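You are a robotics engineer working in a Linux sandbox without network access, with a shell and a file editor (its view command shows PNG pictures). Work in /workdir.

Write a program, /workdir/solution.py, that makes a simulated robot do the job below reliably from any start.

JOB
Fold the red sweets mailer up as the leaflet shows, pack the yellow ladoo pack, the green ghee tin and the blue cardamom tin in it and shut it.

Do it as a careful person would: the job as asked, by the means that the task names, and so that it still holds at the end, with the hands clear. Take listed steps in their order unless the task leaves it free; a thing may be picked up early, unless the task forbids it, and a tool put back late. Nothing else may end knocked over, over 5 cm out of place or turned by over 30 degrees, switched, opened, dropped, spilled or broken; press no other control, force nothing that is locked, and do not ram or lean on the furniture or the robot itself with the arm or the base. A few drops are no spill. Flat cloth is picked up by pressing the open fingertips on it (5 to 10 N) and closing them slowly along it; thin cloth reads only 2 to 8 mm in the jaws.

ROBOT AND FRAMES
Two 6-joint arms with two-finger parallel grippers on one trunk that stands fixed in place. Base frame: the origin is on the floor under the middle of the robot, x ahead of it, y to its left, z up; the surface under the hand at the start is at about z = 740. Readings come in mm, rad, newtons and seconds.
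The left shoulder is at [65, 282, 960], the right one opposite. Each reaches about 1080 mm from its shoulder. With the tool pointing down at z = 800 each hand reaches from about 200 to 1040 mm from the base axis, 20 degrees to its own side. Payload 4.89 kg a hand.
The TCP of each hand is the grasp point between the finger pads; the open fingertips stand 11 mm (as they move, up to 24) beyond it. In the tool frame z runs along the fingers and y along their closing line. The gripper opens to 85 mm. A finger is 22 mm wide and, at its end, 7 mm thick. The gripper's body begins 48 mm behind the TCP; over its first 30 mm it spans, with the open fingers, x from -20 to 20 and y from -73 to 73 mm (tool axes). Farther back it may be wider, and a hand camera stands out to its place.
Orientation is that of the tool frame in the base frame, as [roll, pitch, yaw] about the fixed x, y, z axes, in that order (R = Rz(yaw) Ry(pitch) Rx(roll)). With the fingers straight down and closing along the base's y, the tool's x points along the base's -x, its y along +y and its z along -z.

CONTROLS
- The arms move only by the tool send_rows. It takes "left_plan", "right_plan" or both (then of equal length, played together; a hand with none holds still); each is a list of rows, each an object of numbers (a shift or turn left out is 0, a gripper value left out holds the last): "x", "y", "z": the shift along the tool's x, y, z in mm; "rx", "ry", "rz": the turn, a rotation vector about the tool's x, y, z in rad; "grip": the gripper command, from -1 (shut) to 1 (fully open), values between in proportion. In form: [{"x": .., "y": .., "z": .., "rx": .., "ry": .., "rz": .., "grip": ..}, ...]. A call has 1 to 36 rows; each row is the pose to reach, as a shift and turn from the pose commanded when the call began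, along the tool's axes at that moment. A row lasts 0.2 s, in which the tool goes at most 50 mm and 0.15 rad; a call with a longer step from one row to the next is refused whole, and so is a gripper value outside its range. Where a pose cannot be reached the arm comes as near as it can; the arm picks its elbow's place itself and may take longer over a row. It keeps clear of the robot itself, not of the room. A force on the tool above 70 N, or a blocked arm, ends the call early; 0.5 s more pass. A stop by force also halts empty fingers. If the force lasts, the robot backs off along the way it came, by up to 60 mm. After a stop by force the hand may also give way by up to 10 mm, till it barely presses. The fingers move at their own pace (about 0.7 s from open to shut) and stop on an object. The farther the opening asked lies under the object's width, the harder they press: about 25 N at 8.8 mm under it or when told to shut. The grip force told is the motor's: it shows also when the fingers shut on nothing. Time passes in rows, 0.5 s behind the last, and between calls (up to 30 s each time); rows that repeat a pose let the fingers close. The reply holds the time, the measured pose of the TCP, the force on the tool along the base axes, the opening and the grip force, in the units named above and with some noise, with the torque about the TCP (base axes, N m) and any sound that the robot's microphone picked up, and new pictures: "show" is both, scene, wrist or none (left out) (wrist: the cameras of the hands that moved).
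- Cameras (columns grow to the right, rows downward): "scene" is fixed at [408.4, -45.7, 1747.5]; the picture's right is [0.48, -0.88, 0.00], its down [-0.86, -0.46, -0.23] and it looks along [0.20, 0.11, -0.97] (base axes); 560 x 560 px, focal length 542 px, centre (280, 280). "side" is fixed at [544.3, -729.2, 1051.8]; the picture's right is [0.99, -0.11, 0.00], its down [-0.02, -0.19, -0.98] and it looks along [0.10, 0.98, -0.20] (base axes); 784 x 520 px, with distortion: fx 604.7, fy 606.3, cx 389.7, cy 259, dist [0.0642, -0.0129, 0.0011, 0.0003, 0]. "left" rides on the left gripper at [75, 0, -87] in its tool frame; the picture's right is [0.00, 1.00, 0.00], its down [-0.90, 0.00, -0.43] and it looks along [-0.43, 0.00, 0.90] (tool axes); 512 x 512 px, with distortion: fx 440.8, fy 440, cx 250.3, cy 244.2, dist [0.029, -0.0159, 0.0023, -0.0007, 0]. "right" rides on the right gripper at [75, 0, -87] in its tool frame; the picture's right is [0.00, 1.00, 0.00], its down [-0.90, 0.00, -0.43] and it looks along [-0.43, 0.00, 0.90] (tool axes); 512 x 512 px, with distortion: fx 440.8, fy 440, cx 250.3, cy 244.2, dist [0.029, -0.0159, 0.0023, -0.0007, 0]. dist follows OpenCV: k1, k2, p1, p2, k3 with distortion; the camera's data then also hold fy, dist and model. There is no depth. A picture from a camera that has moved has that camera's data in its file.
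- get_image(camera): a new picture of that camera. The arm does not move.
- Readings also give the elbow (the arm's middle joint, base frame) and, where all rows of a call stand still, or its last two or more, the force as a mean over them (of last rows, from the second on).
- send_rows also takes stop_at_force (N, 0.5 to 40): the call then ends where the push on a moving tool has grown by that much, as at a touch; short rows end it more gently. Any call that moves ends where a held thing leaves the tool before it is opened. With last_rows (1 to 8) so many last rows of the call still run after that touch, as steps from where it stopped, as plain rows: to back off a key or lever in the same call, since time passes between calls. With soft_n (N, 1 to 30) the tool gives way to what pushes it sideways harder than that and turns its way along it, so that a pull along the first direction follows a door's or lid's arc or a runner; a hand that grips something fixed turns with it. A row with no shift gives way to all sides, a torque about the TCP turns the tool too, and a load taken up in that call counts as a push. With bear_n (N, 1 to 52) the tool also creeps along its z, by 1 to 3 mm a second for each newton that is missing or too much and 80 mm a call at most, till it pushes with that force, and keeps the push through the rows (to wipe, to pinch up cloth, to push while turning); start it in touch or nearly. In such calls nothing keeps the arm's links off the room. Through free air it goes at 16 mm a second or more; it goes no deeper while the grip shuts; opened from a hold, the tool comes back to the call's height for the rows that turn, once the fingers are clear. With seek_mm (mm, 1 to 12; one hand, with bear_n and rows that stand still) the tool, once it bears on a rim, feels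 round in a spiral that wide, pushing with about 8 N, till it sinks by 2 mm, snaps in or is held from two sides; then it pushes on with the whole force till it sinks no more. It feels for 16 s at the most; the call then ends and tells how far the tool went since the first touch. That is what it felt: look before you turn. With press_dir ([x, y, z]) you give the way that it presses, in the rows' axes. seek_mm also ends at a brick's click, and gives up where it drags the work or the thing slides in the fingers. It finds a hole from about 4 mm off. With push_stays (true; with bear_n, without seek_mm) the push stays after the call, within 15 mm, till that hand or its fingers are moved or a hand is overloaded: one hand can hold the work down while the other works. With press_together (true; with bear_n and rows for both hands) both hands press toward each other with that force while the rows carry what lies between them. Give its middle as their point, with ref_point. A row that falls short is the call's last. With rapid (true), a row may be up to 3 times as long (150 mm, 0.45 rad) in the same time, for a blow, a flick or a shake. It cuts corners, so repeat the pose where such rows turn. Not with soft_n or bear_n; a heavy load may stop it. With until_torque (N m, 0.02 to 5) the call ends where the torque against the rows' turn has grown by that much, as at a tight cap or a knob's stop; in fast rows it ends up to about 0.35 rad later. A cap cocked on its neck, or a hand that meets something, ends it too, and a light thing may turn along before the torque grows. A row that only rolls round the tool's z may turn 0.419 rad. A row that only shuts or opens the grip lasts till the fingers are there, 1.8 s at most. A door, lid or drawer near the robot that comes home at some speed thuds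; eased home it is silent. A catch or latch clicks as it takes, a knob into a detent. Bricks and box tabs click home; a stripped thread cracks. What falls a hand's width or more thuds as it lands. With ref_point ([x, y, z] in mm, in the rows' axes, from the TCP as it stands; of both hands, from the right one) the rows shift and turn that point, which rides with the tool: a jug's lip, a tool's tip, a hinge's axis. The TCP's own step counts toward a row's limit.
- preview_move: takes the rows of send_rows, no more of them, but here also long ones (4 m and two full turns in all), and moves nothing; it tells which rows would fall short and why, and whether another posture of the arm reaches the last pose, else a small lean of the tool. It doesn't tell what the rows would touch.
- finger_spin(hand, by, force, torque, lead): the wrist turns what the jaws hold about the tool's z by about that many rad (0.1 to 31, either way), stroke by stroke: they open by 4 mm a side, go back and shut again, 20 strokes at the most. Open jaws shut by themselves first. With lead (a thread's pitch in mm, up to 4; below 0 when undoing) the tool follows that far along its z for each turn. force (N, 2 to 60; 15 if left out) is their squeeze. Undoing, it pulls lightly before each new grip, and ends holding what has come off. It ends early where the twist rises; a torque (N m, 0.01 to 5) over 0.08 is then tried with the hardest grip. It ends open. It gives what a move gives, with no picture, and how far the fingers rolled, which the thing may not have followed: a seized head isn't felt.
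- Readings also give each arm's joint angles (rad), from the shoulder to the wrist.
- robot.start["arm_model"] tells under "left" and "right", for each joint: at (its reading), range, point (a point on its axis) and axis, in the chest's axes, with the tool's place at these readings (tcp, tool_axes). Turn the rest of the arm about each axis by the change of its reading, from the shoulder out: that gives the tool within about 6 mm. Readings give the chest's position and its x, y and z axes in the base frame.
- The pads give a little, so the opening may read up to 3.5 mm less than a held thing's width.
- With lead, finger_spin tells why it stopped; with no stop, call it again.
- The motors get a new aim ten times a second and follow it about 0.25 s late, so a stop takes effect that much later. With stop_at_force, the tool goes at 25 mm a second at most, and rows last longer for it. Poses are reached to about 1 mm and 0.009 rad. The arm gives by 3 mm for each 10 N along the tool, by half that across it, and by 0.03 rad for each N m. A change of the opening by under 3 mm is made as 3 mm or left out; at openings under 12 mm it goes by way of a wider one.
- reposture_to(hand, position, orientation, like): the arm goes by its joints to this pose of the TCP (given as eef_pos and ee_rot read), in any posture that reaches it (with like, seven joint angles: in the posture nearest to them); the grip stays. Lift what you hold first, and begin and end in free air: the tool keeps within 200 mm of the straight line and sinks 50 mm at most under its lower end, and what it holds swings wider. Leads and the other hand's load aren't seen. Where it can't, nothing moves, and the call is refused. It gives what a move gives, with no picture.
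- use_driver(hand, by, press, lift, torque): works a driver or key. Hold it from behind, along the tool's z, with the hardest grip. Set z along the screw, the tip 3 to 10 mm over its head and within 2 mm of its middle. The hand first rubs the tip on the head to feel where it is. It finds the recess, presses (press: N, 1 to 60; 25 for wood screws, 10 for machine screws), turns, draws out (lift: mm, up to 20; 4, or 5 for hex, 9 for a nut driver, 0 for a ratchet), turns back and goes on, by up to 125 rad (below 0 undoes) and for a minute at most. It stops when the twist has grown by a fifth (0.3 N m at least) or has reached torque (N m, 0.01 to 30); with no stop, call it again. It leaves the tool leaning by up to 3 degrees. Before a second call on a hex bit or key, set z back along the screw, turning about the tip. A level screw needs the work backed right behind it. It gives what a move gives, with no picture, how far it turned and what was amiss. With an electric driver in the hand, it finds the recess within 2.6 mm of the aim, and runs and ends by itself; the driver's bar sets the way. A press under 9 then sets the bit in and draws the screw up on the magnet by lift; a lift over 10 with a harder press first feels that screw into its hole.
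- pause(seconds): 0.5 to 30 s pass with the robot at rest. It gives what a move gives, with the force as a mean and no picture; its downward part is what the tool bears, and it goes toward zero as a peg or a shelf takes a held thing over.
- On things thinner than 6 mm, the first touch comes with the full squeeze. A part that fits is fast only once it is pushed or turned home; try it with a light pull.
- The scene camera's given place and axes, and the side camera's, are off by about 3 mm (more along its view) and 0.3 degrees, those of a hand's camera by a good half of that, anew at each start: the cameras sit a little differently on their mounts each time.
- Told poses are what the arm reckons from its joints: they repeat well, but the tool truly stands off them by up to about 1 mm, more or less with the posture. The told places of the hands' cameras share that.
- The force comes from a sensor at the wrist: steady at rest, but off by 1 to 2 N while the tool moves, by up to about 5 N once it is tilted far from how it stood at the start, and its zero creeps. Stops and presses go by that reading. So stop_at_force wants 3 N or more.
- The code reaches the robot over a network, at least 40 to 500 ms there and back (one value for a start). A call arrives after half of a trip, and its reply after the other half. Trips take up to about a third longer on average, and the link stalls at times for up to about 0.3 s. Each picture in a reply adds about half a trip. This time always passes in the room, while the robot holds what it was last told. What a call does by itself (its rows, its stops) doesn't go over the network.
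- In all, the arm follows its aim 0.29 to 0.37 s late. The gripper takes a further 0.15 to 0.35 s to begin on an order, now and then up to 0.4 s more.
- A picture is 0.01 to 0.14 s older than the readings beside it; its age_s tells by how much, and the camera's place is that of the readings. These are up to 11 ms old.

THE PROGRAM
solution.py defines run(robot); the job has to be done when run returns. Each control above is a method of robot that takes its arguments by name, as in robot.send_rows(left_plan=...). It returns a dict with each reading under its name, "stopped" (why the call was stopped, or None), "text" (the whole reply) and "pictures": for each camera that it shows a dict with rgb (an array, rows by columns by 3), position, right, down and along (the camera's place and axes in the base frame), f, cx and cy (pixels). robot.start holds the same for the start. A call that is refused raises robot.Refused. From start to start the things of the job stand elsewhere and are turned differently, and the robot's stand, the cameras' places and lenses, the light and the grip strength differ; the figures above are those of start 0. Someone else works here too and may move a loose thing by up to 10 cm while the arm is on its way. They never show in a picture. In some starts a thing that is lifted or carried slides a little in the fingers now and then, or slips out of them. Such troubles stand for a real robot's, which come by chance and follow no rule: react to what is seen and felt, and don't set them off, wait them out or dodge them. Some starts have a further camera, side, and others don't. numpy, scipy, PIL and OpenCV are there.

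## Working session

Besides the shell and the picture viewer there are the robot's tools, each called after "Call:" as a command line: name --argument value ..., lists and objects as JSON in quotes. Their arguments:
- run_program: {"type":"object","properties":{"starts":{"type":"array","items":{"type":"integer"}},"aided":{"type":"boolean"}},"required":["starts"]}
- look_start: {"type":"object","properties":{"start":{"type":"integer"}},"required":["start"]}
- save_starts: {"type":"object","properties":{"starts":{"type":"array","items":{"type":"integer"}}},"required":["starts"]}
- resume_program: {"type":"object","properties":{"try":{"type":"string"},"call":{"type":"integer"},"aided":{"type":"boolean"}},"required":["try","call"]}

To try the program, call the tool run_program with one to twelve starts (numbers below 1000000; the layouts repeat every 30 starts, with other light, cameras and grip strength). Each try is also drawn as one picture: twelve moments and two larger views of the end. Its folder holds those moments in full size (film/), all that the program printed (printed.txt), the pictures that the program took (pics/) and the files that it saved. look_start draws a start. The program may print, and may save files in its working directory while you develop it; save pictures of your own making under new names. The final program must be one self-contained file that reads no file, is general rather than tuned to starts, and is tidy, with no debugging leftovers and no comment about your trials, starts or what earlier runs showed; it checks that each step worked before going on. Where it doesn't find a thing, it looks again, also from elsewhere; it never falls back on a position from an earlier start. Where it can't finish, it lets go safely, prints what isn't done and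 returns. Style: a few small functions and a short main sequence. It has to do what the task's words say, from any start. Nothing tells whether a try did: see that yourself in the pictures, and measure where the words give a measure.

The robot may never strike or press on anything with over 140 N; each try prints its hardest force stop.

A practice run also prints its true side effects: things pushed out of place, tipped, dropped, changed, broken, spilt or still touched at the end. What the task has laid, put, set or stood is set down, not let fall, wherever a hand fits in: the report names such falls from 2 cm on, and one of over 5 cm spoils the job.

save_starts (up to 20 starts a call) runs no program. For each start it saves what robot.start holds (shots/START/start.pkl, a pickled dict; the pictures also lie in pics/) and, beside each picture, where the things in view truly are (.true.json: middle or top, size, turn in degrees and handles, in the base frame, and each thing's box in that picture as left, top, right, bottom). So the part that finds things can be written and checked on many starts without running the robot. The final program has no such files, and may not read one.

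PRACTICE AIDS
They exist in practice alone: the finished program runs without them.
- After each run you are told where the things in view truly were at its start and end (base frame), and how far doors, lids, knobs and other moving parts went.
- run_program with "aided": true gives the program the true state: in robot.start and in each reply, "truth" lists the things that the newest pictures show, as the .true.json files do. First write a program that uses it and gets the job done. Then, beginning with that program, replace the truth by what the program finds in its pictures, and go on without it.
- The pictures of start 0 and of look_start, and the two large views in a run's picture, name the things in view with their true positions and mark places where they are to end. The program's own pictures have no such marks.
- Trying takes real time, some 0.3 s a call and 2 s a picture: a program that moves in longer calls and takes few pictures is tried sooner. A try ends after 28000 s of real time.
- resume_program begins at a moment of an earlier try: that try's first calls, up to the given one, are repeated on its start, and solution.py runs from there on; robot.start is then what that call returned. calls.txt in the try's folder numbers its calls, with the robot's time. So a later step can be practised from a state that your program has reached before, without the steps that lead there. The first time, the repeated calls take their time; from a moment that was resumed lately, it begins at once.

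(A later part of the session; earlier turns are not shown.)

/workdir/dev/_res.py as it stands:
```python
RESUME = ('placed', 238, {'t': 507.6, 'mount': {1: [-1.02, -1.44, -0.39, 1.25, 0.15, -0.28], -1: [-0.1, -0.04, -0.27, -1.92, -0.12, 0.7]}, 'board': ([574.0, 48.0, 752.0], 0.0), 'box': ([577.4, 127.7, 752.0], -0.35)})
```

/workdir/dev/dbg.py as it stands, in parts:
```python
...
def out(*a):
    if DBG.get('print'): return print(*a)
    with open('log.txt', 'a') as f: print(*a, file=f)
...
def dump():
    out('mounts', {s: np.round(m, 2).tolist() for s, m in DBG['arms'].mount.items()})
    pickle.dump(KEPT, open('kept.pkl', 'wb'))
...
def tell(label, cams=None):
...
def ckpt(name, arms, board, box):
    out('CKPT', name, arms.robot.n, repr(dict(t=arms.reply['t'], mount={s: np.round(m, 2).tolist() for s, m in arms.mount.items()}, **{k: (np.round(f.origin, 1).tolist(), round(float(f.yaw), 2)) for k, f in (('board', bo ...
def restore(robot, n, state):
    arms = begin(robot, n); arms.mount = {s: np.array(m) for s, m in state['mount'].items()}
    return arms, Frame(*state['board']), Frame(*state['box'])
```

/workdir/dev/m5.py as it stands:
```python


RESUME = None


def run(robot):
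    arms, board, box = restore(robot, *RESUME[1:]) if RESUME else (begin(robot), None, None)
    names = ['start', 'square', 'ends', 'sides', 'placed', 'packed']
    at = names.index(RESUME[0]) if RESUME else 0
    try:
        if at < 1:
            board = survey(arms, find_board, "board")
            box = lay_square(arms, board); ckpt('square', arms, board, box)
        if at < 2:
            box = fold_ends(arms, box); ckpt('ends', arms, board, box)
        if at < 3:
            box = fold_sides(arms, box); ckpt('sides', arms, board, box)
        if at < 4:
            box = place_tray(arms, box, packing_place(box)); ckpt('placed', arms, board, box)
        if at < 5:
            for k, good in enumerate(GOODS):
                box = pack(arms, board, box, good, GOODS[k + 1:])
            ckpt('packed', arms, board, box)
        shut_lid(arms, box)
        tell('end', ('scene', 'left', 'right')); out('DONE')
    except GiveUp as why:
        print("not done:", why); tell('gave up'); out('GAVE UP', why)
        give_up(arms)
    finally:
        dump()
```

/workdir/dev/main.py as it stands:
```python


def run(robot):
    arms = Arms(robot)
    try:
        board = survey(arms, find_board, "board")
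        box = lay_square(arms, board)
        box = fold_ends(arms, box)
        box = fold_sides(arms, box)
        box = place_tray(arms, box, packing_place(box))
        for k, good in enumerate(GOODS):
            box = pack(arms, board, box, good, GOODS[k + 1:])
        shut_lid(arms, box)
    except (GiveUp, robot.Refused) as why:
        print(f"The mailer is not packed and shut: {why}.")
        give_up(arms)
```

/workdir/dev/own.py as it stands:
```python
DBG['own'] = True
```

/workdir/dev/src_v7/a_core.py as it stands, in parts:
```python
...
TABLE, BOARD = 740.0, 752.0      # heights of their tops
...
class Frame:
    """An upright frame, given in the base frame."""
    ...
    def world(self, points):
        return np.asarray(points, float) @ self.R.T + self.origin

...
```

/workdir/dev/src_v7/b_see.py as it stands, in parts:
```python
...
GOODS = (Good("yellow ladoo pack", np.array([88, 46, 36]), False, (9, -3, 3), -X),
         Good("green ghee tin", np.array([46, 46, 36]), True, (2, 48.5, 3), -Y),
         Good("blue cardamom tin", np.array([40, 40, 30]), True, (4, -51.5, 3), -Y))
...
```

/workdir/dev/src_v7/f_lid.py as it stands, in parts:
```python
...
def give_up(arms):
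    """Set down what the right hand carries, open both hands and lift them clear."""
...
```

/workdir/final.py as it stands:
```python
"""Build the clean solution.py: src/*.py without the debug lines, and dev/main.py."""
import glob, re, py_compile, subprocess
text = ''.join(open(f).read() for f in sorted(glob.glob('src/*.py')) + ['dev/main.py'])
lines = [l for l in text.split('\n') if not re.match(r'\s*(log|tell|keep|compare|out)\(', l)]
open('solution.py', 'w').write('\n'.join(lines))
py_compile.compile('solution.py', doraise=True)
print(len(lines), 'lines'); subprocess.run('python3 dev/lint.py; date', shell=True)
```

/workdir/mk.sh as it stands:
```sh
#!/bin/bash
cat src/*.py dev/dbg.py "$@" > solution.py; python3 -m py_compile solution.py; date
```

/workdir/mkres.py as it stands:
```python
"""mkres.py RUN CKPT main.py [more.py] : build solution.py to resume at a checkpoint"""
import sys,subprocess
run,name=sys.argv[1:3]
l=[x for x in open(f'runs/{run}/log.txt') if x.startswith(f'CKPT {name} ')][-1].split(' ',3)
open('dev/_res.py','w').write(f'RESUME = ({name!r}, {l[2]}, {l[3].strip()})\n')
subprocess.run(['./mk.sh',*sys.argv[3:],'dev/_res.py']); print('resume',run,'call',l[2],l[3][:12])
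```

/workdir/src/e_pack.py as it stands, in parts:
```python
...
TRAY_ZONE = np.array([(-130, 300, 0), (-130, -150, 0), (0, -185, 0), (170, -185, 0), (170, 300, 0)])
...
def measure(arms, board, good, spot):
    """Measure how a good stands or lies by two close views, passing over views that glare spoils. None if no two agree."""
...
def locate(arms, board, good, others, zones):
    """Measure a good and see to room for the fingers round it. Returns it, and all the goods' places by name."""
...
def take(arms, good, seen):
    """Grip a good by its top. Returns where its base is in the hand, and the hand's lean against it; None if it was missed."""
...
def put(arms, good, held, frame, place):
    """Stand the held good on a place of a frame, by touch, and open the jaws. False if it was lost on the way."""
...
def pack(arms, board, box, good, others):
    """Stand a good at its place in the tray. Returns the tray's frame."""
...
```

Call:
resume_program --try "072_start116" --call 238 --aided true

```text
start 116: the program ran to its end; ended at 822 s after 136 calls; force stops 0; side effects: none; picture: runs/073_start116/film.png
truly, at the start (base frame, mm): red sweets mailer middle [491.0, 125.0, 753.0], turned -90.0 degrees; yellow ladoo pack middle [602.0, -189.0, 770.0], turned 64.0 degrees; red sweets mailer inside top [495.0, 125.0, 755.0], turned -90.0 degrees; green ghee tin middle [598.0, -312.0, 763.0], turned 79.0 degrees; blue cardamom tin middle [491.0, -218.0, 767.0], turned 17.0 degrees; red sweets mailer left outer wall middle [491.0, 250.0, 753.0], turned to 0.0 degrees (shut 90.0, open 0.0); red sweets mailer left back ear middle [580.0, 241.0, 753.0], turned to 0.0 degrees (shut 90.0, open 0.0); red sweets mailer back wall middle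 [582.0, 125.0, 753.0], turned to -0.0 degrees (shut 90.0, open 0.0); red sweets mailer left wall top middle [491.0, 285.0, 753.0], turned to -0.0 degrees (shut 90.0, open 0.0); red sweets mailer left inner wall middle [491.0, 319.0, 753.0], turned to -0.0 degrees (shut 90.0, open 0.0); red sweets mailer left front ear middle [402.0, 241.0, 753.0], turned to -0.0 degrees (shut 90.0, open 0.0); red sweets mailer front wall middle [401.0, 125.0, 753.0], turned to 0.0 degrees (shut 90.0, open 0.0); red sweets mailer left lid wing middle [671.0, 230.0, 753.0], turned to 0.0 degrees (shut 90.0, open 0.0); red sweets mailer lid middle [670.0, 125.0, 753.0], turned to 0.0 degrees (shut 90.0, open 0.0); pale packing board middle [574.0, 50.0, 746.0], turned -90.0 degrees; red sweets mailer right back ear middle [580.0, 9.0, 753.0], turned to 0.0 degrees (shut 90.0, open 0.0)
truly, at the end (base frame, mm): red sweets mailer middle [607.0, 126.0, 753.0], turned -88.0 degrees; yellow ladoo pack middle [609.0, 123.0, 773.0], turned 1.0 degrees; red sweets mailer inside top [611.0, 126.0, 755.0], turned -88.0 degrees; green ghee tin middle [596.0, 173.0, 773.0], turned 94.0 degrees; blue cardamom tin middle [599.0, 74.0, 770.0], turned 17.0 degrees; red sweets mailer right wall top middle [609.0, 35.0, 816.0], turned to 92.4 degrees (shut 90.0, open 0.0); red sweets mailer left wall top middle [604.0, 216.0, 816.0], turned to 90.6 degrees (shut 90.0, open 0.0); red sweets mailer right outer wall middle [609.0, 32.0, 785.0], turned to 89.6 degrees (shut 90.0, open 0.0); red sweets mailer right lid wing middle [609.0, 43.0, 791.0], turned to 89.0 degrees (shut 90.0, open 0.0); red sweets mailer left outer wall middle [604.0, 219.0, 785.0], turned to 89.6 degrees (shut 90.0, open 0.0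); red sweets mailer right front ear middle [576.0, 35.0, 784.0], turned to 89.5 degrees (shut 90.0, open 0.0); red sweets mailer right inner wall middle [609.0, 39.0, 785.0], turned to 87.0 degrees (shut 90.0, open 0.0); red sweets mailer right back ear middle [641.0, 36.0, 783.0], turned to 89.5 degrees (shut 90.0, open 0.0); red sweets mailer left lid wing middle [605.0, 208.0, 791.0], turned to 89.0 degrees (shut 90.0, open 0.0); red sweets mailer left inner wall middle [604.0, 212.0, 785.0], turned to 88.7 degrees (shut 90.0, open 0.0); red sweets mailer left front ear middle [571.0, 215.0, 784.0], turned to 89.5 degrees (shut 90.0, open 0.0)
truly, parts that move: red sweets mailer left outer wall turns from 90 (shut) to 0 (open) degrees: 0 at the start, 0 to 90.5 on the way, 89.6 at the end; red sweets mailer left back ear turns from 90 (shut) to 0 (open) degrees: 0 at the start, 0 to 171.1 on the way, 89.5 at the end; red sweets mailer back wall turns from 90 (shut) to 0 (open) degrees: -0 at the start, -0 to 91.2 on the way, 91.2 at the end; red sweets mailer left wall top turns from 90 (shut) to 0 (open) degrees: -0 at the start, -0 to 93.1 on the way, 90.6 at the end; red sweets mailer left inner wall turns from 90 (shut) to 0 (open) degrees: -0 at the start, -0 to 134.9 on the way, 88.7 at the end; red sweets mailer left front ear turns from 90 (shut) to 0 (open) degrees: -0 at the start, -6.5 to 172 on the way, 89.5 at the end; red sweets mailer front wall turns from 90 (shut) to 0 (open) degrees: 0 at the start, 0 to 138.2 on the way, 89.2 at the end; red sweets mailer left lid wing turns from 90 (shut) to 0 (open) degrees: 0 at the start, -0.4 to 95.8 on the way, 89 at the end
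```

```bash
cd /workdir; grep -v sees runs/073_start116/log.txt | head -40 | cut -c1-150; tail -4 runs/073_start116/log.txt | cut -c1-200; python3 mkres.py 072_start117 placed dev/m5.py dev/own.py
```

```text
   good 10.8 [628.5, -195.8, 770.0] 0.0 [88, 46, 36]
   gap 45.2
   fit 100.0 [38.0, 38.0]
   [253] Frame((578.1,127.2,752),-0.01) error -0.9 0.2 -0.0
[254] over:  | L[0,0,1] R[0,0,-1]
   down [0.7, 0.1, 0.1] [0.1, -0.3, 0.9]
[258] put:  | L[0,0,1] R[0,0,-1]
   covered 29.0
   good 15.7 [598.8, -312.2, 761.6] 15.2 [46, 46, 36]
   good 15.7 [599.0, -312.2, 761.8] 15.8 [46, 46, 36]
   gap 45.2
[278] over:  | L[0,0,0] R[0,0,0]
   down [0.4, -0.1, 0.2] [0.6, 0.1, 0.1]
[282] put:  | L[0,-1,0] R[1,0,0]
   good 10.8 [655.4, -243.1, 770.0] 0.0 [46, 46, 36]
   heading [-0.0, -1.0]
   gap 45.2
   fit 100.0 [38.0, 38.0]
   [307] Frame((578.1,127.5,752),0.10) error -0.9 0.5 0.1
[308] over:  | L[0,0,0] R[0,0,0]
   down [0.2, -0.6, 0.4] [0.4, 0.3, 0.5]
[312] put:  | L[0,0,0] R[0,0,0]
   covered 0.0
   good 5.2 [491.8, -218.1, 767.0] 0.0 [40, 40, 30]
   heading [-0.0, -1.0]
   gap 39.8
   fit 100.0 [38.0, 38.0]
   [329] Frame((578.1,127.3,752),0.02) error -0.9 0.3 0.0
[330] over:  | L[0,0,0] R[1,0,0]
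   down [0.4, -0.1, 0.0] [0.5, -0.5, 0.9]
[334] put:  | L[0,0,0] R[0,0,0]
   covered 0.0
CKPT packed 336 {'t': 725.3, 'mount': {1: [-1.02, -1.44, -0.39, 1.25, 0.15, -0.28], -1: [-0.1, -0.04, -0.27, -1.92, -0.12, 0.7]}, 'board': ([574.0, 48
   fit 100.0 [38.0, 38.0]
   [340] Frame((577.7,127.3,752),-0.29) error -1.3 0.3 -0.3
   gap 2.7
[343] pinched:  | L[1,0,0] R[0,0,0]
[344] 104:  | L[2,-4,8] R[0,0,0]
[345] off:  | L[1,-2,1] R[0,0,0]
   fit 100.0 [38.0, 38.0]
   [373] sees M[607,126,753] y-88.0 t0 llw=89 lid=91 rlw=89 l[2,-3]g[-9,47]c[-10,-52]
[374] end:  | L[0,0,0] R[1,0,0]
DONE
mounts {1: [-1.02, -1.44, -0.39, 1.25, 0.15, -0.28], -1: [-0.1, -0.04, -0.27, -1.92, -0.12, 0.7]}
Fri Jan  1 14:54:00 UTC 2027
resume 072_start117 call 254 {'t': 473.1,
```

Call:
resume_program --try "072_start117" --call 254 --aided true

```text
start 117: the program ran to its end; ended at 736 s after 130 calls; force stops 0; side effects: none; picture: runs/074_start117/film.png
truly, at the start (base frame, mm): red sweets mailer middle [557.0, 218.0, 753.0], turned -90.0 degrees; yellow ladoo pack middle [545.0, -213.0, 766.0], turned 162.0 degrees; red sweets mailer inside top [561.0, 218.0, 755.0], turned -90.0 degrees; green ghee tin middle [660.0, -1.0, 770.0], turned -69.0 degrees; blue cardamom tin middle [741.0, 8.0, 767.0], turned 139.0 degrees; red sweets mailer right inner wall middle [556.0, 23.0, 753.0], turned to -0.0 degrees (shut 90.0, open 0.0); red sweets mailer right wall top middle [556.0, 58.0, 753.0], turned to -0.0 degrees (shut 90.0, open 0.0); red sweets mailer right outer wall middle [557.0, 93.0, 753.0], turned to 0.0 degrees (shut 90.0, open 0.0); red sweets mailer left back ear middle [647.0, 333.0, 753.0], turned to 0.0 degrees (shut 90.0, open 0.0); red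 sweets mailer left wall top middle [558.0, 377.0, 753.0], turned to -0.0 degrees (shut 90.0, open 0.0); red sweets mailer left outer wall middle [557.0, 343.0, 753.0], turned to 0.0 degrees (shut 90.0, open 0.0); red sweets mailer left inner wall middle [558.0, 412.0, 753.0], turned to -0.0 degrees (shut 90.0, open 0.0); red sweets mailer right front ear middle [467.0, 102.0, 753.0], turned to -0.0 degrees (shut 90.0, open 0.0); red sweets mailer left lid wing middle [738.0, 322.0, 753.0], turned to 0.0 degrees (shut 90.0, open 0.0); red sweets mailer right back ear middle [646.0, 101.0, 753.0], turned to 0.0 degrees (shut 90.0, open 0.0); red sweets mailer back wall middle [648.0, 217.0, 753.0], turned to -0.0 degrees (shut 90.0, open 0.0)
truly, at the end (base frame, mm): red sweets mailer middle [602.0, 143.0, 753.0], turned -89.0 degrees; yellow ladoo pack middle [606.0, 139.0, 773.0], turned 180.0 degrees; red sweets mailer inside top [606.0, 143.0, 755.0], turned -89.0 degrees; green ghee tin middle [592.0, 191.0, 773.0], turned -70.0 degrees; blue cardamom tin middle [596.0, 90.0, 770.0], turned 139.0 degrees; red sweets mailer right wall top middle [603.0, 53.0, 816.0], turned to 92.5 degrees (shut 90.0, open 0.0); red sweets mailer left wall top middle [601.0, 233.0, 816.0], turned to 91.3 degrees (shut 90.0, open 0.0); red sweets mailer right outer wall middle [603.0, 49.0, 785.0], turned to 89.6 degrees (shut 90.0, open 0.0); red sweets mailer right lid wing middle [604.0, 60.0, 791.0], turned to 89.0 degrees (shut 90.0, open 0.0); red sweets mailer right inner wall middle [603.0, 56.0, 785.0], turned to 86.8 degrees (shut 90.0, open 0.0); red sweets mailer left outer wall middle [601.0, 236.0, 785.0], turned to 89.6 degrees (shut 90.0, open 0.0); red sweets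 mailer right front ear middle [570.0, 52.0, 784.0], turned to 89.5 degrees (shut 90.0, open 0.0); red sweets mailer right back ear middle [635.0, 53.0, 783.0], turned to 89.5 degrees (shut 90.0, open 0.0); red sweets mailer left lid wing middle [602.0, 225.0, 791.0], turned to 89.0 degrees (shut 90.0, open 0.0); red sweets mailer left inner wall middle [601.0, 229.0, 785.0], turned to 88.1 degrees (shut 90.0, open 0.0); red sweets mailer left front ear middle [568.0, 233.0, 784.0], turned to 89.5 degrees (shut 90.0, open 0.0)
truly, parts that move: red sweets mailer right inner wall turns from 90 (shut) to 0 (open) degrees: -0 at the start, -0 to 110.3 on the way, 86.8 at the end; red sweets mailer right wall top turns from 90 (shut) to 0 (open) degrees: -0 at the start, -0 to 98.4 on the way, 92.5 at the end; red sweets mailer right outer wall turns from 90 (shut) to 0 (open) degrees: 0 at the start, 0 to 90.4 on the way, 89.6 at the end; red sweets mailer left back ear turns from 90 (shut) to 0 (open) degrees: 0 at the start, 0 to 169.6 on the way, 89.5 at the end; red sweets mailer left wall top turns from 90 (shut) to 0 (open) degrees: -0 at the start, -0 to 93.9 on the way, 91.3 at the end; red sweets mailer left outer wall turns from 90 (shut) to 0 (open) degrees: 0 at the start, 0 to 90.5 on the way, 89.6 at the end; red sweets mailer left inner wall turns from 90 (shut) to 0 (open) degrees: -0 at the start, -0 to 125.4 on the way, 88.1 at the end; red sweets mailer right front ear turns from 90 (shut) to 0 (open) degrees: -0 at the start, -3.6 to 172 on the way, 89.5 at the end
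```

```bash
cd /workdir; grep -E "good|heading|way|reach" runs/074_start117/log.txt | cut -c1-150; cat > dev/m6.py <<'EOF'


RESUME = None


def run(robot):
    arms, board, box = restore(robot, *RESUME[1:])
    zones = [box.world(TRAY_ZONE)]
    try:
        L, G, C = GOODS
        seen, _ = locate(arms, board, L, [G, C], zones)
        yaw = np.degrees(np.arctan2(seen.axes[1, 0], seen.axes[0, 0]))
        side = seen.axes[:, 1] * (1 if seen.axes[0, 1] < 0 else -1)
        out('pack', seen.middle, yaw, side)
        s2, _ = locate(arms, board, C, [L, G], zones)
        held = take(arms, C, s2)
        here = seen.middle + side * 49
        cam = np.degrees(np.arctan2(side[1], side[0])) + 90
        put(arms, C, held, Frame((*here[:2], BOARD), cam), (0, 0, 0))
        s3, _ = locate(arms, board, G, [L, C], zones)
        held = take(arms, G, s3)
        put(arms, G, held, Frame((*(here + side * 49)[:2], BOARD), cam), (0, 0, 0))
        ckpt('crowded', arms, board, box)
        for k, good in enumerate(GOODS):
            box = pack(arms, board, box, good, GOODS[k + 1:])
        tell('end', ('scene', 'left', 'right')); out('DONE')
    except GiveUp as why:
        print("not done:", why); tell('gave up'); out('GAVE UP', why)
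        give_up(arms)
    finally:
        dump()
EOF
python3 mkres.py 072_start116 placed dev/m6.py dev/own.py
```

```text
   good 26.3 [544.3, -212.4, 763.4] 12.5 [88, 46, 36]
   good 25.6 [544.6, -212.5, 763.7] 13.2 [88, 46, 36]
   good 12.1 [546.6, -163.9, 770.0] 0.0 [88, 46, 36]
   good 12.0 [678.2, -72.7, 770.0] 0.0 [46, 46, 36]
   heading [-0.0, -1.0]
   good 5.4 [783.0, 7.2, 767.0] 0.0 [40, 40, 30]
   heading [-0.0, -1.0]
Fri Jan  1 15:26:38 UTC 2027
resume 072_start116 call 238 {'t': 507.6,
```

Call:
resume_program --try "072_start116" --call 238 --aided true

```text
start 116: the program ran to its end; ended at 806 s after 130 calls; force stops 0; side effects: none; picture: runs/075_start116/film.png
truly, at the start (base frame, mm): red sweets mailer middle [491.0, 125.0, 753.0], turned -90.0 degrees; yellow ladoo pack middle [602.0, -189.0, 770.0], turned 64.0 degrees; red sweets mailer inside top [495.0, 125.0, 755.0], turned -90.0 degrees; green ghee tin middle [598.0, -312.0, 763.0], turned 79.0 degrees; blue cardamom tin middle [491.0, -218.0, 767.0], turned 17.0 degrees; red sweets mailer left outer wall middle [491.0, 250.0, 753.0], turned to 0.0 degrees (shut 90.0, open 0.0); red sweets mailer left back ear middle [580.0, 241.0, 753.0], turned to 0.0 degrees (shut 90.0, open 0.0); red sweets mailer back wall middle [582.0, 125.0, 753.0], turned to -0.0 degrees (shut 90.0, open 0.0); red sweets mailer left wall top middle [491.0, 285.0, 753.0], turned to -0.0 degrees (shut 90.0, open 0.0); red sweets mailer left inner wall middle [491.0, 319.0, 753.0], turned to -0.0 degrees (shut 90.0, open 0.0); red sweets mailer left front ear middle [402.0, 241.0, 753.0], turned to -0.0 degrees (shut 90.0, open 0.0); red sweets mailer front wall middle [401.0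, 125.0, 753.0], turned to 0.0 degrees (shut 90.0, open 0.0); red sweets mailer left lid wing middle [671.0, 230.0, 753.0], turned to 0.0 degrees (shut 90.0, open 0.0); red sweets mailer lid middle [670.0, 125.0, 753.0], turned to 0.0 degrees (shut 90.0, open 0.0); pale packing board middle [574.0, 50.0, 746.0], turned -90.0 degrees; red sweets mailer right back ear middle [580.0, 9.0, 753.0], turned to 0.0 degrees (shut 90.0, open 0.0)
truly, at the end (base frame, mm): red sweets mailer middle [579.0, 127.0, 753.0], turned -90.0 degrees; yellow ladoo pack middle [587.0, 124.0, 773.0], turned 0.0 degrees; red sweets mailer inside top [583.0, 127.0, 755.0], turned -90.0 degrees; green ghee tin middle [581.0, 175.0, 773.0], turned 175.0 degrees; blue cardamom tin middle [581.0, 75.0, 770.0], turned -164.0 degrees; red sweets mailer tuck flap middle [688.0, 127.0, 950.0], turned to -0.0 degrees (shut 90.0, open 0.0); red sweets mailer lid middle [659.0, 127.0, 870.0], turned to -19.9 degrees (shut 90.0, open 0.0); red sweets mailer right lid wing middle [659.0, 22.0, 871.0], turned to 0.0 degrees (shut 90.0, open 0.0); red sweets mailer right wall top middle [579.0, 37.0, 816.0], turned to 92.4 degrees (shut 90.0, open 0.0); red sweets mailer left lid wing middle [659.0, 232.0, 871.0], turned to 0.0 degrees (shut 90.0, open 0.0); red sweets mailer left wall top middle [579.0, 217.0, 816.0], turned to 90.7 degrees (shut 90.0, open 0.0); red sweets mailer front wall middle [520.0, 127.0, 785.0], turned to 90.6 degrees (shut 90.0, open 0.0); red sweets mailer right inner wall middle [579.0, 41.0, 785.0], turned to 86.9 degrees (shut 90.0, open 0.0); red sweets mailer right outer wall middle [579.0, 34.0, 785.0], turned to 89.6 degrees (shut 90.0, open 0.0); red sweets mailer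 right front ear middle [546.0, 37.0, 783.0], turned to 89.5 degrees (shut 90.0, open 0.0); red sweets mailer right back ear middle [612.0, 37.0, 784.0], turned to 89.5 degrees (shut 90.0, open 0.0)
truly, parts that move: red sweets mailer left outer wall turns from 90 (shut) to 0 (open) degrees: 0 at the start, 0 to 89.6 on the way, 89.6 at the end; red sweets mailer left back ear turns from 90 (shut) to 0 (open) degrees: 0 at the start, 0 to 0 on the way, 0 at the end; red sweets mailer back wall turns from 90 (shut) to 0 (open) degrees: -0 at the start, -0 to 89.4 on the way, 89.4 at the end; red sweets mailer left wall top turns from 90 (shut) to 0 (open) degrees: -0 at the start, -0 to 90.7 on the way, 90.7 at the end; red sweets mailer left inner wall turns from 90 (shut) to 0 (open) degrees: -0 at the start, -0 to 88.6 on the way, 88.6 at the end; red sweets mailer left front ear turns from 90 (shut) to 0 (open) degrees: -0 at the start, -0 to 89.5 on the way, 89.5 at the end; red sweets mailer front wall turns from 90 (shut) to 0 (open) degrees: 0 at the start, 0 to 90.7 on the way, 90.6 at the end; red sweets mailer left lid wing turns from 90 (shut) to 0 (open) degrees: 0 at the start, 0 to 0 on the way, 0 at the end
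```

```bash
cd /workdir && grep -E "good|heading|way|reach|pack|gap|DONE|GAVE|msg" runs/075_start116/log.txt | cut -c1-150; python3 - <<'EOF'
import pickle,cv2,numpy as np
K=[k for k in pickle.load(open('/workdir/runs/075_start116/kept.pkl','rb')) if isinstance(k['what'],str) and len(k['pics'])==2]
cv2.imwrite('/workdir/v/a.png',cv2.resize(np.hstack([k['pics'][0]['rgb'][...,::-1] for k in K[3:7]]),None,fx=.5,fy=.5))
EOF
```

```text
   good 10.4 [628.4, -195.5, 770.0] 0.0 [88, 46, 36]
pack [ 628.36119188 -195.54428402  770.        ] 0.07123587254650635 [-0.0012433   0.99999923  0.        ]
   good 4.9 [491.6, -217.9, 767.0] 0.0 [40, 40, 30]
   heading [-0.0, -1.0]
   gap 39.8
   good 14.9 [545.0, -326.9, 756.4] 2.7 [46, 46, 36]
   heading [-0.0, -1.0]
   gap 45.2
   good 10.7 [628.6, -195.6, 770.0] 0.0 [88, 46, 36]
   in the way blue cardamom tin
   good 17.3 [627.9, -146.1, 767.0] 0.0 [40, 40, 30]
   heading [-0.0, -1.0]
   gap 39.8
   good 10.2 [628.6, -195.8, 770.0] 0.0 [88, 46, 36]
   gap 45.6
   good 12.1 [628.4, -94.9, 770.0] 0.0 [46, 46, 36]
   heading [-0.0, -1.0]
   gap 45.2
   good 7.0 [553.2, -116.2, 767.0] 0.0 [40, 40, 30]
   heading [-0.0, -1.0]
   gap 39.8
DONE
```

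View /workdir/v/a.png

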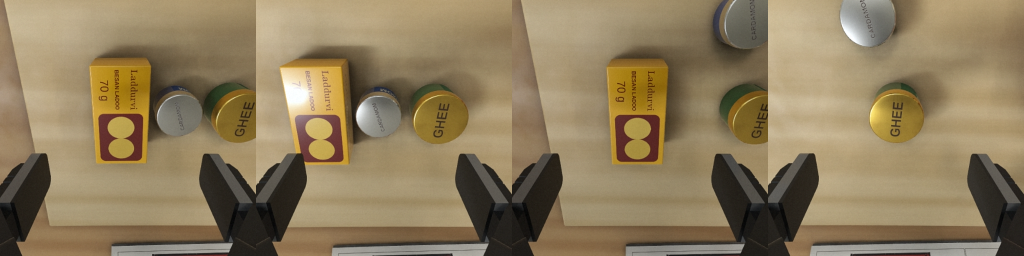

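```bash
cd /workdir && cp -r src dev/src_v8 && python3 final.py
```

```text
unused top: set()
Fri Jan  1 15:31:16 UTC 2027
1076 lines
```

Call:
run_program --starts '[120,131,142,153,164,175,186,197,208,219]'

```text
start 120: the program ran to its end; ended at 846 s after 357 calls; force stops 1, the hardest at 70 N; side effects: blue cardamom tin was let fall 3 cm into its place; picture: runs/076_start120/film.png
truly, at the start (base frame, mm): red sweets mailer middle [600.0, 219.0, 753.0], turned -89.0 degrees; yellow ladoo pack middle [768.0, -110.0, 770.0], turned 34.0 degrees; red sweets mailer inside top [604.0, 219.0, 755.0], turned -89.0 degrees; green ghee tin middle [697.0, 12.0, 770.0], turned 160.0 degrees; blue cardamom tin middle [580.0, -134.0, 767.0], turned -45.0 degrees; red sweets mailer left back ear middle [687.0, 336.0, 753.0], turned to 0.0 degrees (shut 90.0, open 0.0); red sweets mailer left outer wall middle [597.0, 344.0, 753.0], turned to 0.0 degrees (shut 90.0, open 0.0); red sweets mailer back wall middle [690.0, 220.0, 753.0], turned to -0.0 degrees (shut 90.0, open 0.0); red sweets mailer left wall top middle [597.0, 378.0, 753.0], turned to -0.0 degrees (shut 90.0, open 0.0); red sweets mailer left inner wall middle [596.0, 413.0, 753.0], turned to -0.0 degrees (shut 90.0, open 0.0); red sweets mailer left front ear middle [508.0, 333.0, 753.0], turned to -0.0 degrees (shut 90.0, open 0.0); red sweets mailer left lid wing middle [778.0, 327.0, 753.0], turned to 0.0 degrees (shut 90.0, open 0.0); red sweets mailer front wall middle [509.0, 217.0, 753.0], turned to 0.0 degrees (shut 90.0, open 0.0); red sweets mailer lid middle [779.0, 222.0, 753.0], turned to 0.0 degrees (shut 90.0, open 0.0); pale packing board middle [684.0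, 145.0, 746.0], turned -89.0 degrees; red sweets mailer right back ear middle [691.0, 104.0, 753.0], turned to 0.0 degrees (shut 90.0, open 0.0)
truly, at the end (base frame, mm): red sweets mailer middle [577.0, 145.0, 753.0], turned -90.0 degrees; yellow ladoo pack middle [587.0, 143.0, 773.0], turned 1.0 degrees; red sweets mailer inside top [581.0, 145.0, 755.0], turned -90.0 degrees; green ghee tin middle [580.0, 194.0, 773.0], turned 161.0 degrees; blue cardamom tin middle [563.0, -107.0, 771.0], turned 11.0 degrees; red sweets mailer right wall top middle [578.0, 54.0, 816.0], turned to 91.4 degrees (shut 90.0, open 0.0); red sweets mailer right front ear middle [545.0, 55.0, 783.0], turned to 89.8 degrees (shut 90.0, open 0.0); red sweets mailer left lid wing middle [660.0, 250.0, 870.0], turned to -0.0 degrees (shut 90.0, open 0.0); red sweets mailer right outer wall middle [578.0, 51.0, 785.0], turned to 89.6 degrees (shut 90.0, open 0.0); red sweets mailer right lid wing middle [660.0, 40.0, 870.0], turned to 0.0 degrees (shut 90.0, open 0.0); red sweets mailer right inner wall middle [578.0, 58.0, 785.0], turned to 87.9 degrees (shut 90.0, open 0.0); red sweets mailer right back ear middle [611.0, 55.0, 784.0], turned to 89.5 degrees (shut 90.0, open 0.0); red sweets mailer tuck flap middle [693.0, 145.0, 948.0], turned to -0.3 degrees (shut 90.0, open 0.0); red sweets mailer left wall top middle [577.0, 235.0, 816.0], turned to 91.5 degrees (shut 90.0, open 0.0); red sweets mailer left outer wall middle [577.0, 238.0, 785.0], turned to 89.6 degrees (shut 90.0, open 0.0); red sweets mailer lid middle [660.0, 145.0, 869.0], turned to -22.3 degrees (shut 90.0, open 0.0)
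truly, parts that move: red sweets mailer left back ear turns from 90 (shut) to 0 (open) degrees: 0 at the start, 0 to 170.8 on the way, 89.5 at the end; red sweets mailer left outer wall turns from 90 (shut) to 0 (open) degrees: 0 at the start, 0 to 90.5 on the way, 89.6 at the end; red sweets mailer back wall turns from 90 (shut) to 0 (open) degrees: -0 at the start, -0 to 92.3 on the way, 89.4 at the end; red sweets mailer left wall top turns from 90 (shut) to 0 (open) degrees: -0 at the start, -0 to 93.9 on the way, 91.5 at the end; red sweets mailer left inner wall turns from 90 (shut) to 0 (open) degrees: -0 at the start, -0 to 127 on the way, 87.8 at the end; red sweets mailer left front ear turns from 90 (shut) to 0 (open) degrees: -0 at the start, -5.6 to 172 on the way, 89.5 at the end; red sweets mailer left lid wing turns from 90 (shut) to 0 (open) degrees: 0 at the start, 0 to 0 on the way, -0 at the end; red sweets mailer front wall turns from 90 (shut) to 0 (open) degrees: 0 at the start, 0 to 137.7 on the way, 90.6 at the end
The mailer is not packed and shut: the blue cardamom tin can't be moved aside.

start 131: the program ran to its end; ended at 800 s after 410 calls; force stops 0; side effects: none; picture: runs/076_start131/film.png
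truly, at the start (base frame, mm): red sweets mailer middle [552.0, 186.0, 753.0], turned -91.0 degrees; yellow ladoo pack middle [718.0, -103.0, 770.0], turned 78.0 degrees; red sweets mailer inside top [556.0, 186.0, 755.0], turned -91.0 degrees; green ghee tin middle [605.0, -98.0, 770.0], turned -152.0 degrees; blue cardamom tin middle [699.0, -244.0, 762.0], turned -26.0 degrees; red sweets mailer left outer wall middle [554.0, 311.0, 753.0], turned to 0.0 degrees (shut 90.0, open 0.0); red sweets mailer left back ear middle [643.0, 301.0, 753.0], turned to 0.0 degrees (shut 90.0, open 0.0); red sweets mailer left wall top middle [555.0, 346.0, 753.0], turned to -0.0 degrees (shut 90.0, open 0.0); red sweets mailer left inner wall middle [555.0, 380.0, 753.0], turned to -0.0 degrees (shut 90.0, open 0.0); red sweets mailer back wall middle [643.0, 185.0, 753.0], turned to -0.0 degrees (shut 90.0, open 0.0); red sweets mailer left front ear middle [465.0, 304.0, 753.0], turned to -0.0 degrees (shut 90.0, open 0.0); red sweets mailer left lid wing middle [734.0, 289.0, 753.0], turned to 0.0 degrees (shut 90.0, open 0.0); red sweets mailer front wall middle [462.0, 188.0, 753.0], turned to 0.0 degrees (shut 90.0, open 0.0); red sweets mailer lid middle [732.0, 183.0, 753.0], turned to 0.0 degrees (shut 90.0, open 0.0); pale packing board middle [634.0, 110.0, 746.0], turned -91.0 degrees; red sweets mailer right back ear middle [640.0, 69.0, 753.0], turned to 0.0 degrees (shut 90.0, open 0.0)
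truly, at the end (base frame, mm): red sweets mailer middle [619.0, 142.0, 753.0], turned -88.0 degrees; yellow ladoo pack middle [621.0, 139.0, 773.0], turned 2.0 degrees; red sweets mailer inside top [623.0, 142.0, 755.0], turned -88.0 degrees; green ghee tin middle [605.0, 190.0, 773.0], turned -154.0 degrees; blue cardamom tin middle [610.0, 89.0, 770.0], turned -27.0 degrees; red sweets mailer right wall top middle [623.0, 52.0, 816.0], turned to 92.4 degrees (shut 90.0, open 0.0); red sweets mailer left wall top middle [616.0, 232.0, 817.0], turned to 87.5 degrees (shut 90.0, open 0.0); red sweets mailer right outer wall middle [623.0, 49.0, 785.0], turned to 89.6 degrees (shut 90.0, open 0.0); red sweets mailer right lid wing middle [623.0, 60.0, 791.0], turned to 89.0 degrees (shut 90.0, open 0.0); red sweets mailer left outer wall middle [616.0, 236.0, 785.0], turned to 89.6 degrees (shut 90.0, open 0.0); red sweets mailer right front ear middle [590.0, 51.0, 784.0], turned to 89.5 degrees (shut 90.0, open 0.0); red sweets mailer right inner wall middle [623.0, 56.0, 785.0], turned to 86.9 degrees (shut 90.0, open 0.0); red sweets mailer right back ear middle [655.0, 53.0, 783.0], turned to 89.5 degrees (shut 90.0, open 0.0); red sweets mailer left lid wing middle [617.0, 224.0, 791.0], turned to 89.0 degrees (shut 90.0, open 0.0); red sweets mailer left inner wall middle [616.0, 228.0, 786.0], turned to 91.8 degrees (shut 90.0, open 0.0); red sweets mailer left front ear middle [583.0, 231.0, 784.0], turned to 89.5 degrees (shut 90.0, open 0.0)
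truly, parts that move: red sweets mailer left outer wall turns from 90 (shut) to 0 (open) degrees: 0 at the start, 0 to 90.4 on the way, 89.6 at the end; red sweets mailer left back ear turns from 90 (shut) to 0 (open) degrees: 0 at the start, 0 to 170.7 on the way, 89.5 at the end; red sweets mailer left wall top turns from 90 (shut) to 0 (open) degrees: -0 at the start, -0 to 92.5 on the way, 87.5 at the end; red sweets mailer left inner wall turns from 90 (shut) to 0 (open) degrees: -0 at the start, -0 to 119 on the way, 91.8 at the end; red sweets mailer back wall turns from 90 (shut) to 0 (open) degrees: -0 at the start, -0 to 91.5 on the way, 91.1 at the end; red sweets mailer left front ear turns from 90 (shut) to 0 (open) degrees: -0 at the start, -4.3 to 172 on the way, 89.5 at the end; red sweets mailer left lid wing turns from 90 (shut) to 0 (open) degrees: 0 at the start, 0 to 96.1 on the way, 89 at the end; red sweets mailer front wall turns from 90 (shut) to 0 (open) degrees: 0 at the start, 0 to 136.9 on the way, 89.3 at the end

start 142: the program ran to its end; ended at 758 s after 350 calls; force stops 0; side effects: none; picture: runs/076_start142/film.png
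truly, at the start (base frame, mm): red sweets mailer middle [449.0, 145.0, 753.0], turned -91.0 degrees; yellow ladoo pack middle [626.0, -216.0, 770.0], turned -45.0 degrees; red sweets mailer inside top [453.0, 145.0, 755.0], turned -91.0 degrees; green ghee tin middle [352.0, -204.0, 770.0], turned -100.0 degrees; blue cardamom tin middle [539.0, -232.0, 767.0], turned -103.0 degrees; red sweets mailer right inner wall middle [445.0, -49.0, 753.0], turned to -0.0 degrees (shut 90.0, open 0.0); red sweets mailer left back ear middle [540.0, 260.0, 753.0], turned to 0.0 degrees (shut 90.0, open 0.0); red sweets mailer back wall middle [539.0, 144.0, 753.0], turned to -0.0 degrees (shut 90.0, open 0.0); red sweets mailer left outer wall middle [451.0, 270.0, 753.0], turned to 0.0 degrees (shut 90.0, open 0.0); red sweets mailer right wall top middle [446.0, -15.0, 753.0], turned to -0.0 degrees (shut 90.0, open 0.0); red sweets mailer left wall top middle [452.0, 305.0, 753.0], turned to -0.0 degrees (shut 90.0, open 0.0); red sweets mailer left lid wing middle [631.0, 248.0, 753.0], turned to 0.0 degrees (shut 90.0, open 0.0); red sweets mailer right back ear middle [536.0, 28.0, 753.0], turned to 0.0 degrees (shut 90.0, open 0.0); red sweets mailer lid middle [628.0, 142.0, 753.0], turned to 0.0 degrees (shut 90.0, open 0.0); red sweets mailer left inner wall middle [452.0, 339.0, 753.0], turned to -0.0 degrees (shut 90.0, open 0.0); red sweets mailer right lid wing middle [627.0, 37.0, 753.0], turned to 0.0 degrees (shut 90.0, open 0.0)
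truly, at the end (base frame, mm): red sweets mailer middle [599.0, 143.0, 753.0], turned -89.0 degrees; yellow ladoo pack middle [598.0, 142.0, 773.0], turned 0.0 degrees; red sweets mailer inside top [603.0, 143.0, 755.0], turned -89.0 degrees; green ghee tin middle [588.0, 192.0, 773.0], turned -99.0 degrees; blue cardamom tin middle [590.0, 92.0, 770.0], turned -103.0 degrees; red sweets mailer right wall top middle [600.0, 53.0, 816.0], turned to 92.3 degrees (shut 90.0, open 0.0); red sweets mailer left wall top middle [598.0, 233.0, 816.0], turned to 90.6 degrees (shut 90.0, open 0.0); red sweets mailer right outer wall middle [600.0, 49.0, 785.0], turned to 89.6 degrees (shut 90.0, open 0.0); red sweets mailer right lid wing middle [600.0, 60.0, 791.0], turned to 89.0 degrees (shut 90.0, open 0.0); red sweets mailer right inner wall middle [600.0, 56.0, 785.0], turned to 87.1 degrees (shut 90.0, open 0.0); red sweets mailer right front ear middle [567.0, 52.0, 784.0], turned to 89.5 degrees (shut 90.0, open 0.0); red sweets mailer left outer wall middle [598.0, 236.0, 785.0], turned to 89.6 degrees (shut 90.0, open 0.0); red sweets mailer right back ear middle [632.0, 53.0, 783.0], turned to 89.5 degrees (shut 90.0, open 0.0); red sweets mailer left lid wing middle [599.0, 225.0, 791.0], turned to 89.0 degrees (shut 90.0, open 0.0); red sweets mailer left inner wall middle [598.0, 229.0, 785.0], turned to 88.7 degrees (shut 90.0, open 0.0); red sweets mailer left front ear middle [565.0, 233.0, 784.0], turned to 89.5 degrees (shut 90.0, open 0.0)
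truly, parts that move: red sweets mailer right inner wall turns from 90 (shut) to 0 (open) degrees: -0 at the start, -0 to 109.7 on the way, 87.1 at the end; red sweets mailer left back ear turns from 90 (shut) to 0 (open) degrees: 0 at the start, 0 to 170.3 on the way, 89.5 at the end; red sweets mailer back wall turns from 90 (shut) to 0 (open) degrees: -0 at the start, -0 to 91.2 on the way, 91.2 at the end; red sweets mailer left outer wall turns from 90 (shut) to 0 (open) degrees: 0 at the start, 0 to 90.5 on the way, 89.6 at the end; red sweets mailer right wall top turns from 90 (shut) to 0 (open) degrees: -0 at the start, -0 to 98.4 on the way, 92.3 at the end; red sweets mailer left wall top turns from 90 (shut) to 0 (open) degrees: -0 at the start, -0 to 93.1 on the way, 90.6 at the end; red sweets mailer left lid wing turns from 90 (shut) to 0 (open) degrees: 0 at the start, 0 to 98.3 on the way, 89 at the end; red sweets mailer right back ear turns from 90 (shut) to 0 (open) degrees: 0 at the start, 0 to 170.8 on the way, 89.5 at the end

start 153: the program ran to its end; ended at 796 s after 374 calls; force stops 1, the hardest at 70 N; side effects: none; picture: runs/076_start153/film.png
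truly, at the start (base frame, mm): red sweets mailer middle [445.0, 250.0, 753.0], turned -107.0 degrees; yellow ladoo pack middle [559.0, -184.0, 770.0], turned -87.0 degrees; red sweets mailer inside top [449.0, 249.0, 755.0], turned -107.0 degrees; green ghee tin middle [590.0, -48.0, 770.0], turned -143.0 degrees; blue cardamom tin middle [351.0, -177.0, 767.0], turned -26.0 degrees; red sweets mailer left back ear middle [564.0, 335.0, 753.0], turned to 0.0 degrees (shut 90.0, open 0.0); red sweets mailer left inner wall middle [502.0, 436.0, 753.0], turned to -0.0 degrees (shut 90.0, open 0.0); red sweets mailer left wall top middle [492.0, 403.0, 753.0], turned to -0.0 degrees (shut 90.0, open 0.0); red sweets mailer left lid wing middle [648.0, 298.0, 753.0], turned to 0.0 degrees (shut 90.0, open 0.0); red sweets mailer left outer wall middle [482.0, 370.0, 753.0], turned to 0.0 degrees (shut 90.0, open 0.0); red sweets mailer back wall middle [532.0, 223.0, 753.0], turned to -0.0 degrees (shut 90.0, open 0.0); red sweets mailer left front ear middle [394.0, 387.0, 753.0], turned to -0.0 degrees (shut 90.0, open 0.0); red sweets mailer lid middle [617.0, 198.0, 753.0], turned to 0.0 degrees (shut 90.0, open 0.0); teal t-shirt middle [878.0, 490.0, 775.0], its own corners (two of the hem, then the upper outer ends) [[797.0, 495.0, 742.0], [873.0, 513.0, 741.0], [894.0, 392.0, 741.0], [817.0, 563.0, 743.0]], the middle of its top edge [970.0, 437.0, 742.0], 17% lying open; red sweets mailer tuck flap middle [698.0, 173.0, 753.0], turned to 0.0 degrees (shut 90.0, open 0.0); pale packing board middle [524.0, 150.0, 746.0], turned -90.0 degrees
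truly, at the end (base frame, mm): red sweets mailer middle [609.0, 144.0, 753.0], turned -88.0 degrees; yellow ladoo pack middle [613.0, 142.0, 773.0], turned 2.0 degrees; red sweets mailer inside top [613.0, 144.0, 755.0], turned -88.0 degrees; green ghee tin middle [599.0, 193.0, 773.0], turned -143.0 degrees; blue cardamom tin middle [602.0, 93.0, 770.0], turned -24.0 degrees; red sweets mailer right wall top middle [612.0, 54.0, 817.0], turned to 90.2 degrees (shut 90.0, open 0.0); red sweets mailer left wall top middle [607.0, 234.0, 816.0], turned to 91.3 degrees (shut 90.0, open 0.0); red sweets mailer right outer wall middle [612.0, 51.0, 785.0], turned to 89.6 degrees (shut 90.0, open 0.0); red sweets mailer right lid wing middle [612.0, 62.0, 791.0], turned to 89.0 degrees (shut 90.0, open 0.0); red sweets mailer left outer wall middle [606.0, 238.0, 785.0], turned to 89.6 degrees (shut 90.0, open 0.0); red sweets mailer right front ear middle [578.0, 53.0, 784.0], turned to 89.5 degrees (shut 90.0, open 0.0); red sweets mailer right inner wall middle [611.0, 58.0, 785.0], turned to 89.2 degrees (shut 90.0, open 0.0); red sweets mailer right back ear middle [644.0, 55.0, 783.0], turned to 89.5 degrees (shut 90.0, open 0.0); red sweets mailer left lid wing middle [607.0, 227.0, 791.0], turned to 89.0 degrees (shut 90.0, open 0.0); red sweets mailer left inner wall middle [607.0, 231.0, 785.0], turned to 88.0 degrees (shut 90.0, open 0.0); red sweets mailer left front ear middle [573.0, 233.0, 784.0], turned to 89.5 degrees (shut 90.0, open 0.0)
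truly, parts that move: red sweets mailer left back ear turns from 90 (shut) to 0 (open) degrees: 0 at the start, 0 to 170.4 on the way, 89.5 at the end; red sweets mailer left inner wall turns from 90 (shut) to 0 (open) degrees: -0 at the start, -0 to 127.8 on the way, 88 at the end; red sweets mailer left wall top turns from 90 (shut) to 0 (open) degrees: -0 at the start, -0 to 94 on the way, 91.3 at the end; red sweets mailer left lid wing turns from 90 (shut) to 0 (open) degrees: 0 at the start, -0.4 to 96 on the way, 89 at the end; red sweets mailer left outer wall turns from 90 (shut) to 0 (open) degrees: 0 at the start, 0 to 90.5 on the way, 89.6 at the end; red sweets mailer back wall turns from 90 (shut) to 0 (open) degrees: -0 at the start, -0 to 91.4 on the way, 91.2 at the end; red sweets mailer left front ear turns from 90 (shut) to 0 (open) degrees: -0 at the start, -4.8 to 172 on the way, 89.5 at the end; red sweets mailer lid turns from 90 (shut) to 0 (open) degrees: 0 at the start, -46.5 to 91.2 on the way, 91.1 at the end

start 164: the program ran to its end; ended at 740 s after 342 calls; force stops 0; side effects: none; picture: runs/076_start164/film.png
truly, at the start (base frame, mm): red sweets mailer middle [620.0, 177.0, 753.0], turned 23.0 degrees; yellow ladoo pack middle [698.0, -202.0, 770.0], turned -179.0 degrees; red sweets mailer inside top [618.0, 181.0, 755.0], turned 23.0 degrees; green ghee tin middle [500.0, -234.0, 770.0], turned 7.0 degrees; blue cardamom tin middle [505.0, -78.0, 767.0], turned -129.0 degrees; red sweets mailer back wall middle [584.0, 260.0, 753.0], turned to -0.0 degrees (shut 90.0, open 0.0); red sweets mailer lid middle [549.0, 342.0, 753.0], turned to 0.0 degrees (shut 90.0, open 0.0); red sweets mailer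 right back ear middle [691.0, 305.0, 753.0], turned to 0.0 degrees (shut 90.0, open 0.0); red sweets mailer left back ear middle [478.0, 213.0, 753.0], turned to 0.0 degrees (shut 90.0, open 0.0); red sweets mailer right lid wing middle [645.0, 384.0, 753.0], turned to 0.0 degrees (shut 90.0, open 0.0); red sweets mailer left lid wing middle [452.0, 300.0, 753.0], turned to 0.0 degrees (shut 90.0, open 0.0); red sweets mailer right outer wall middle [735.0, 227.0, 753.0], turned to 0.0 degrees (shut 90.0, open 0.0); red sweets mailer left outer wall middle [505.0, 127.0, 753.0], turned to 0.0 degrees (shut 90.0, open 0.0); red sweets mailer tuck flap middle [515.0, 420.0, 753.0], turned to 0.0 degrees (shut 90.0, open 0.0); red sweets mailer right wall top middle [767.0, 240.0, 753.0], turned to -0.0 degrees (shut 90.0, open 0.0); pale packing board middle [624.0, 100.0, 746.0], turned -90.0 degrees
truly, at the end (base frame, mm): red sweets mailer middle [601.0, 142.0, 753.0], turned -90.0 degrees; yellow ladoo pack middle [601.0, 139.0, 773.0], turned 180.0 degrees; red sweets mailer inside top [605.0, 142.0, 755.0], turned -90.0 degrees; green ghee tin middle [592.0, 191.0, 773.0], turned 7.0 degrees; blue cardamom tin middle [592.0, 91.0, 770.0], turned -130.0 degrees; red sweets mailer right wall top middle [601.0, 52.0, 816.0], turned to 92.1 degrees (shut 90.0, open 0.0); red sweets mailer left wall top middle [600.0, 233.0, 817.0], turned to 87.6 degrees (shut 90.0, open 0.0); red sweets mailer right outer wall middle [601.0, 49.0, 785.0], turned to 89.6 degrees (shut 90.0, open 0.0); red sweets mailer right lid wing middle [602.0, 60.0, 791.0], turned to 89.0 degrees (shut 90.0, open 0.0); red sweets mailer right inner wall middle [601.0, 56.0, 785.0], turned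 to 87.3 degrees (shut 90.0, open 0.0); red sweets mailer right front ear middle [568.0, 52.0, 784.0], turned to 89.5 degrees (shut 90.0, open 0.0); red sweets mailer left outer wall middle [600.0, 236.0, 785.0], turned to 89.6 degrees (shut 90.0, open 0.0); red sweets mailer right back ear middle [633.0, 52.0, 783.0], turned to 89.5 degrees (shut 90.0, open 0.0); red sweets mailer left lid wing middle [601.0, 225.0, 791.0], turned to 89.0 degrees (shut 90.0, open 0.0); red sweets mailer left inner wall middle [600.0, 229.0, 786.0], turned to 91.8 degrees (shut 90.0, open 0.0); red sweets mailer left front ear middle [567.0, 232.0, 784.0], turned to 89.5 degrees (shut 90.0, open 0.0)
truly, parts that move: red sweets mailer back wall turns from 90 (shut) to 0 (open) degrees: -0 at the start, -0 to 91.2 on the way, 91.1 at the end; red sweets mailer lid turns from 90 (shut) to 0 (open) degrees: 0 at the start, -43.6 to 91.2 on the way, 91.2 at the end; red sweets mailer right back ear turns from 90 (shut) to 0 (open) degrees: 0 at the start, 0 to 169.6 on the way, 89.5 at the end; red sweets mailer left back ear turns from 90 (shut) to 0 (open) degrees: 0 at the start, 0 to 170.1 on the way, 89.5 at the end; red sweets mailer right lid wing turns from 90 (shut) to 0 (open) degrees: 0 at the start, -0.6 to 94 on the way, 89 at the end; red sweets mailer left lid wing turns from 90 (shut) to 0 (open) degrees: 0 at the start, 0 to 97.8 on the way, 89 at the end; red sweets mailer right outer wall turns from 90 (shut) to 0 (open) degrees: 0 at the start, 0 to 90.5 on the way, 89.6 at the end; red sweets mailer left outer wall turns from 90 (shut) to 0 (open) degrees: 0 at the start, 0 to 90.5 on the way, 89.6 at the end

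start 175: the program ran to its end; ended at 812 s after 406 calls; force stops 1, the hardest at 70 N; side effects: none; picture: runs/076_start175/film.png
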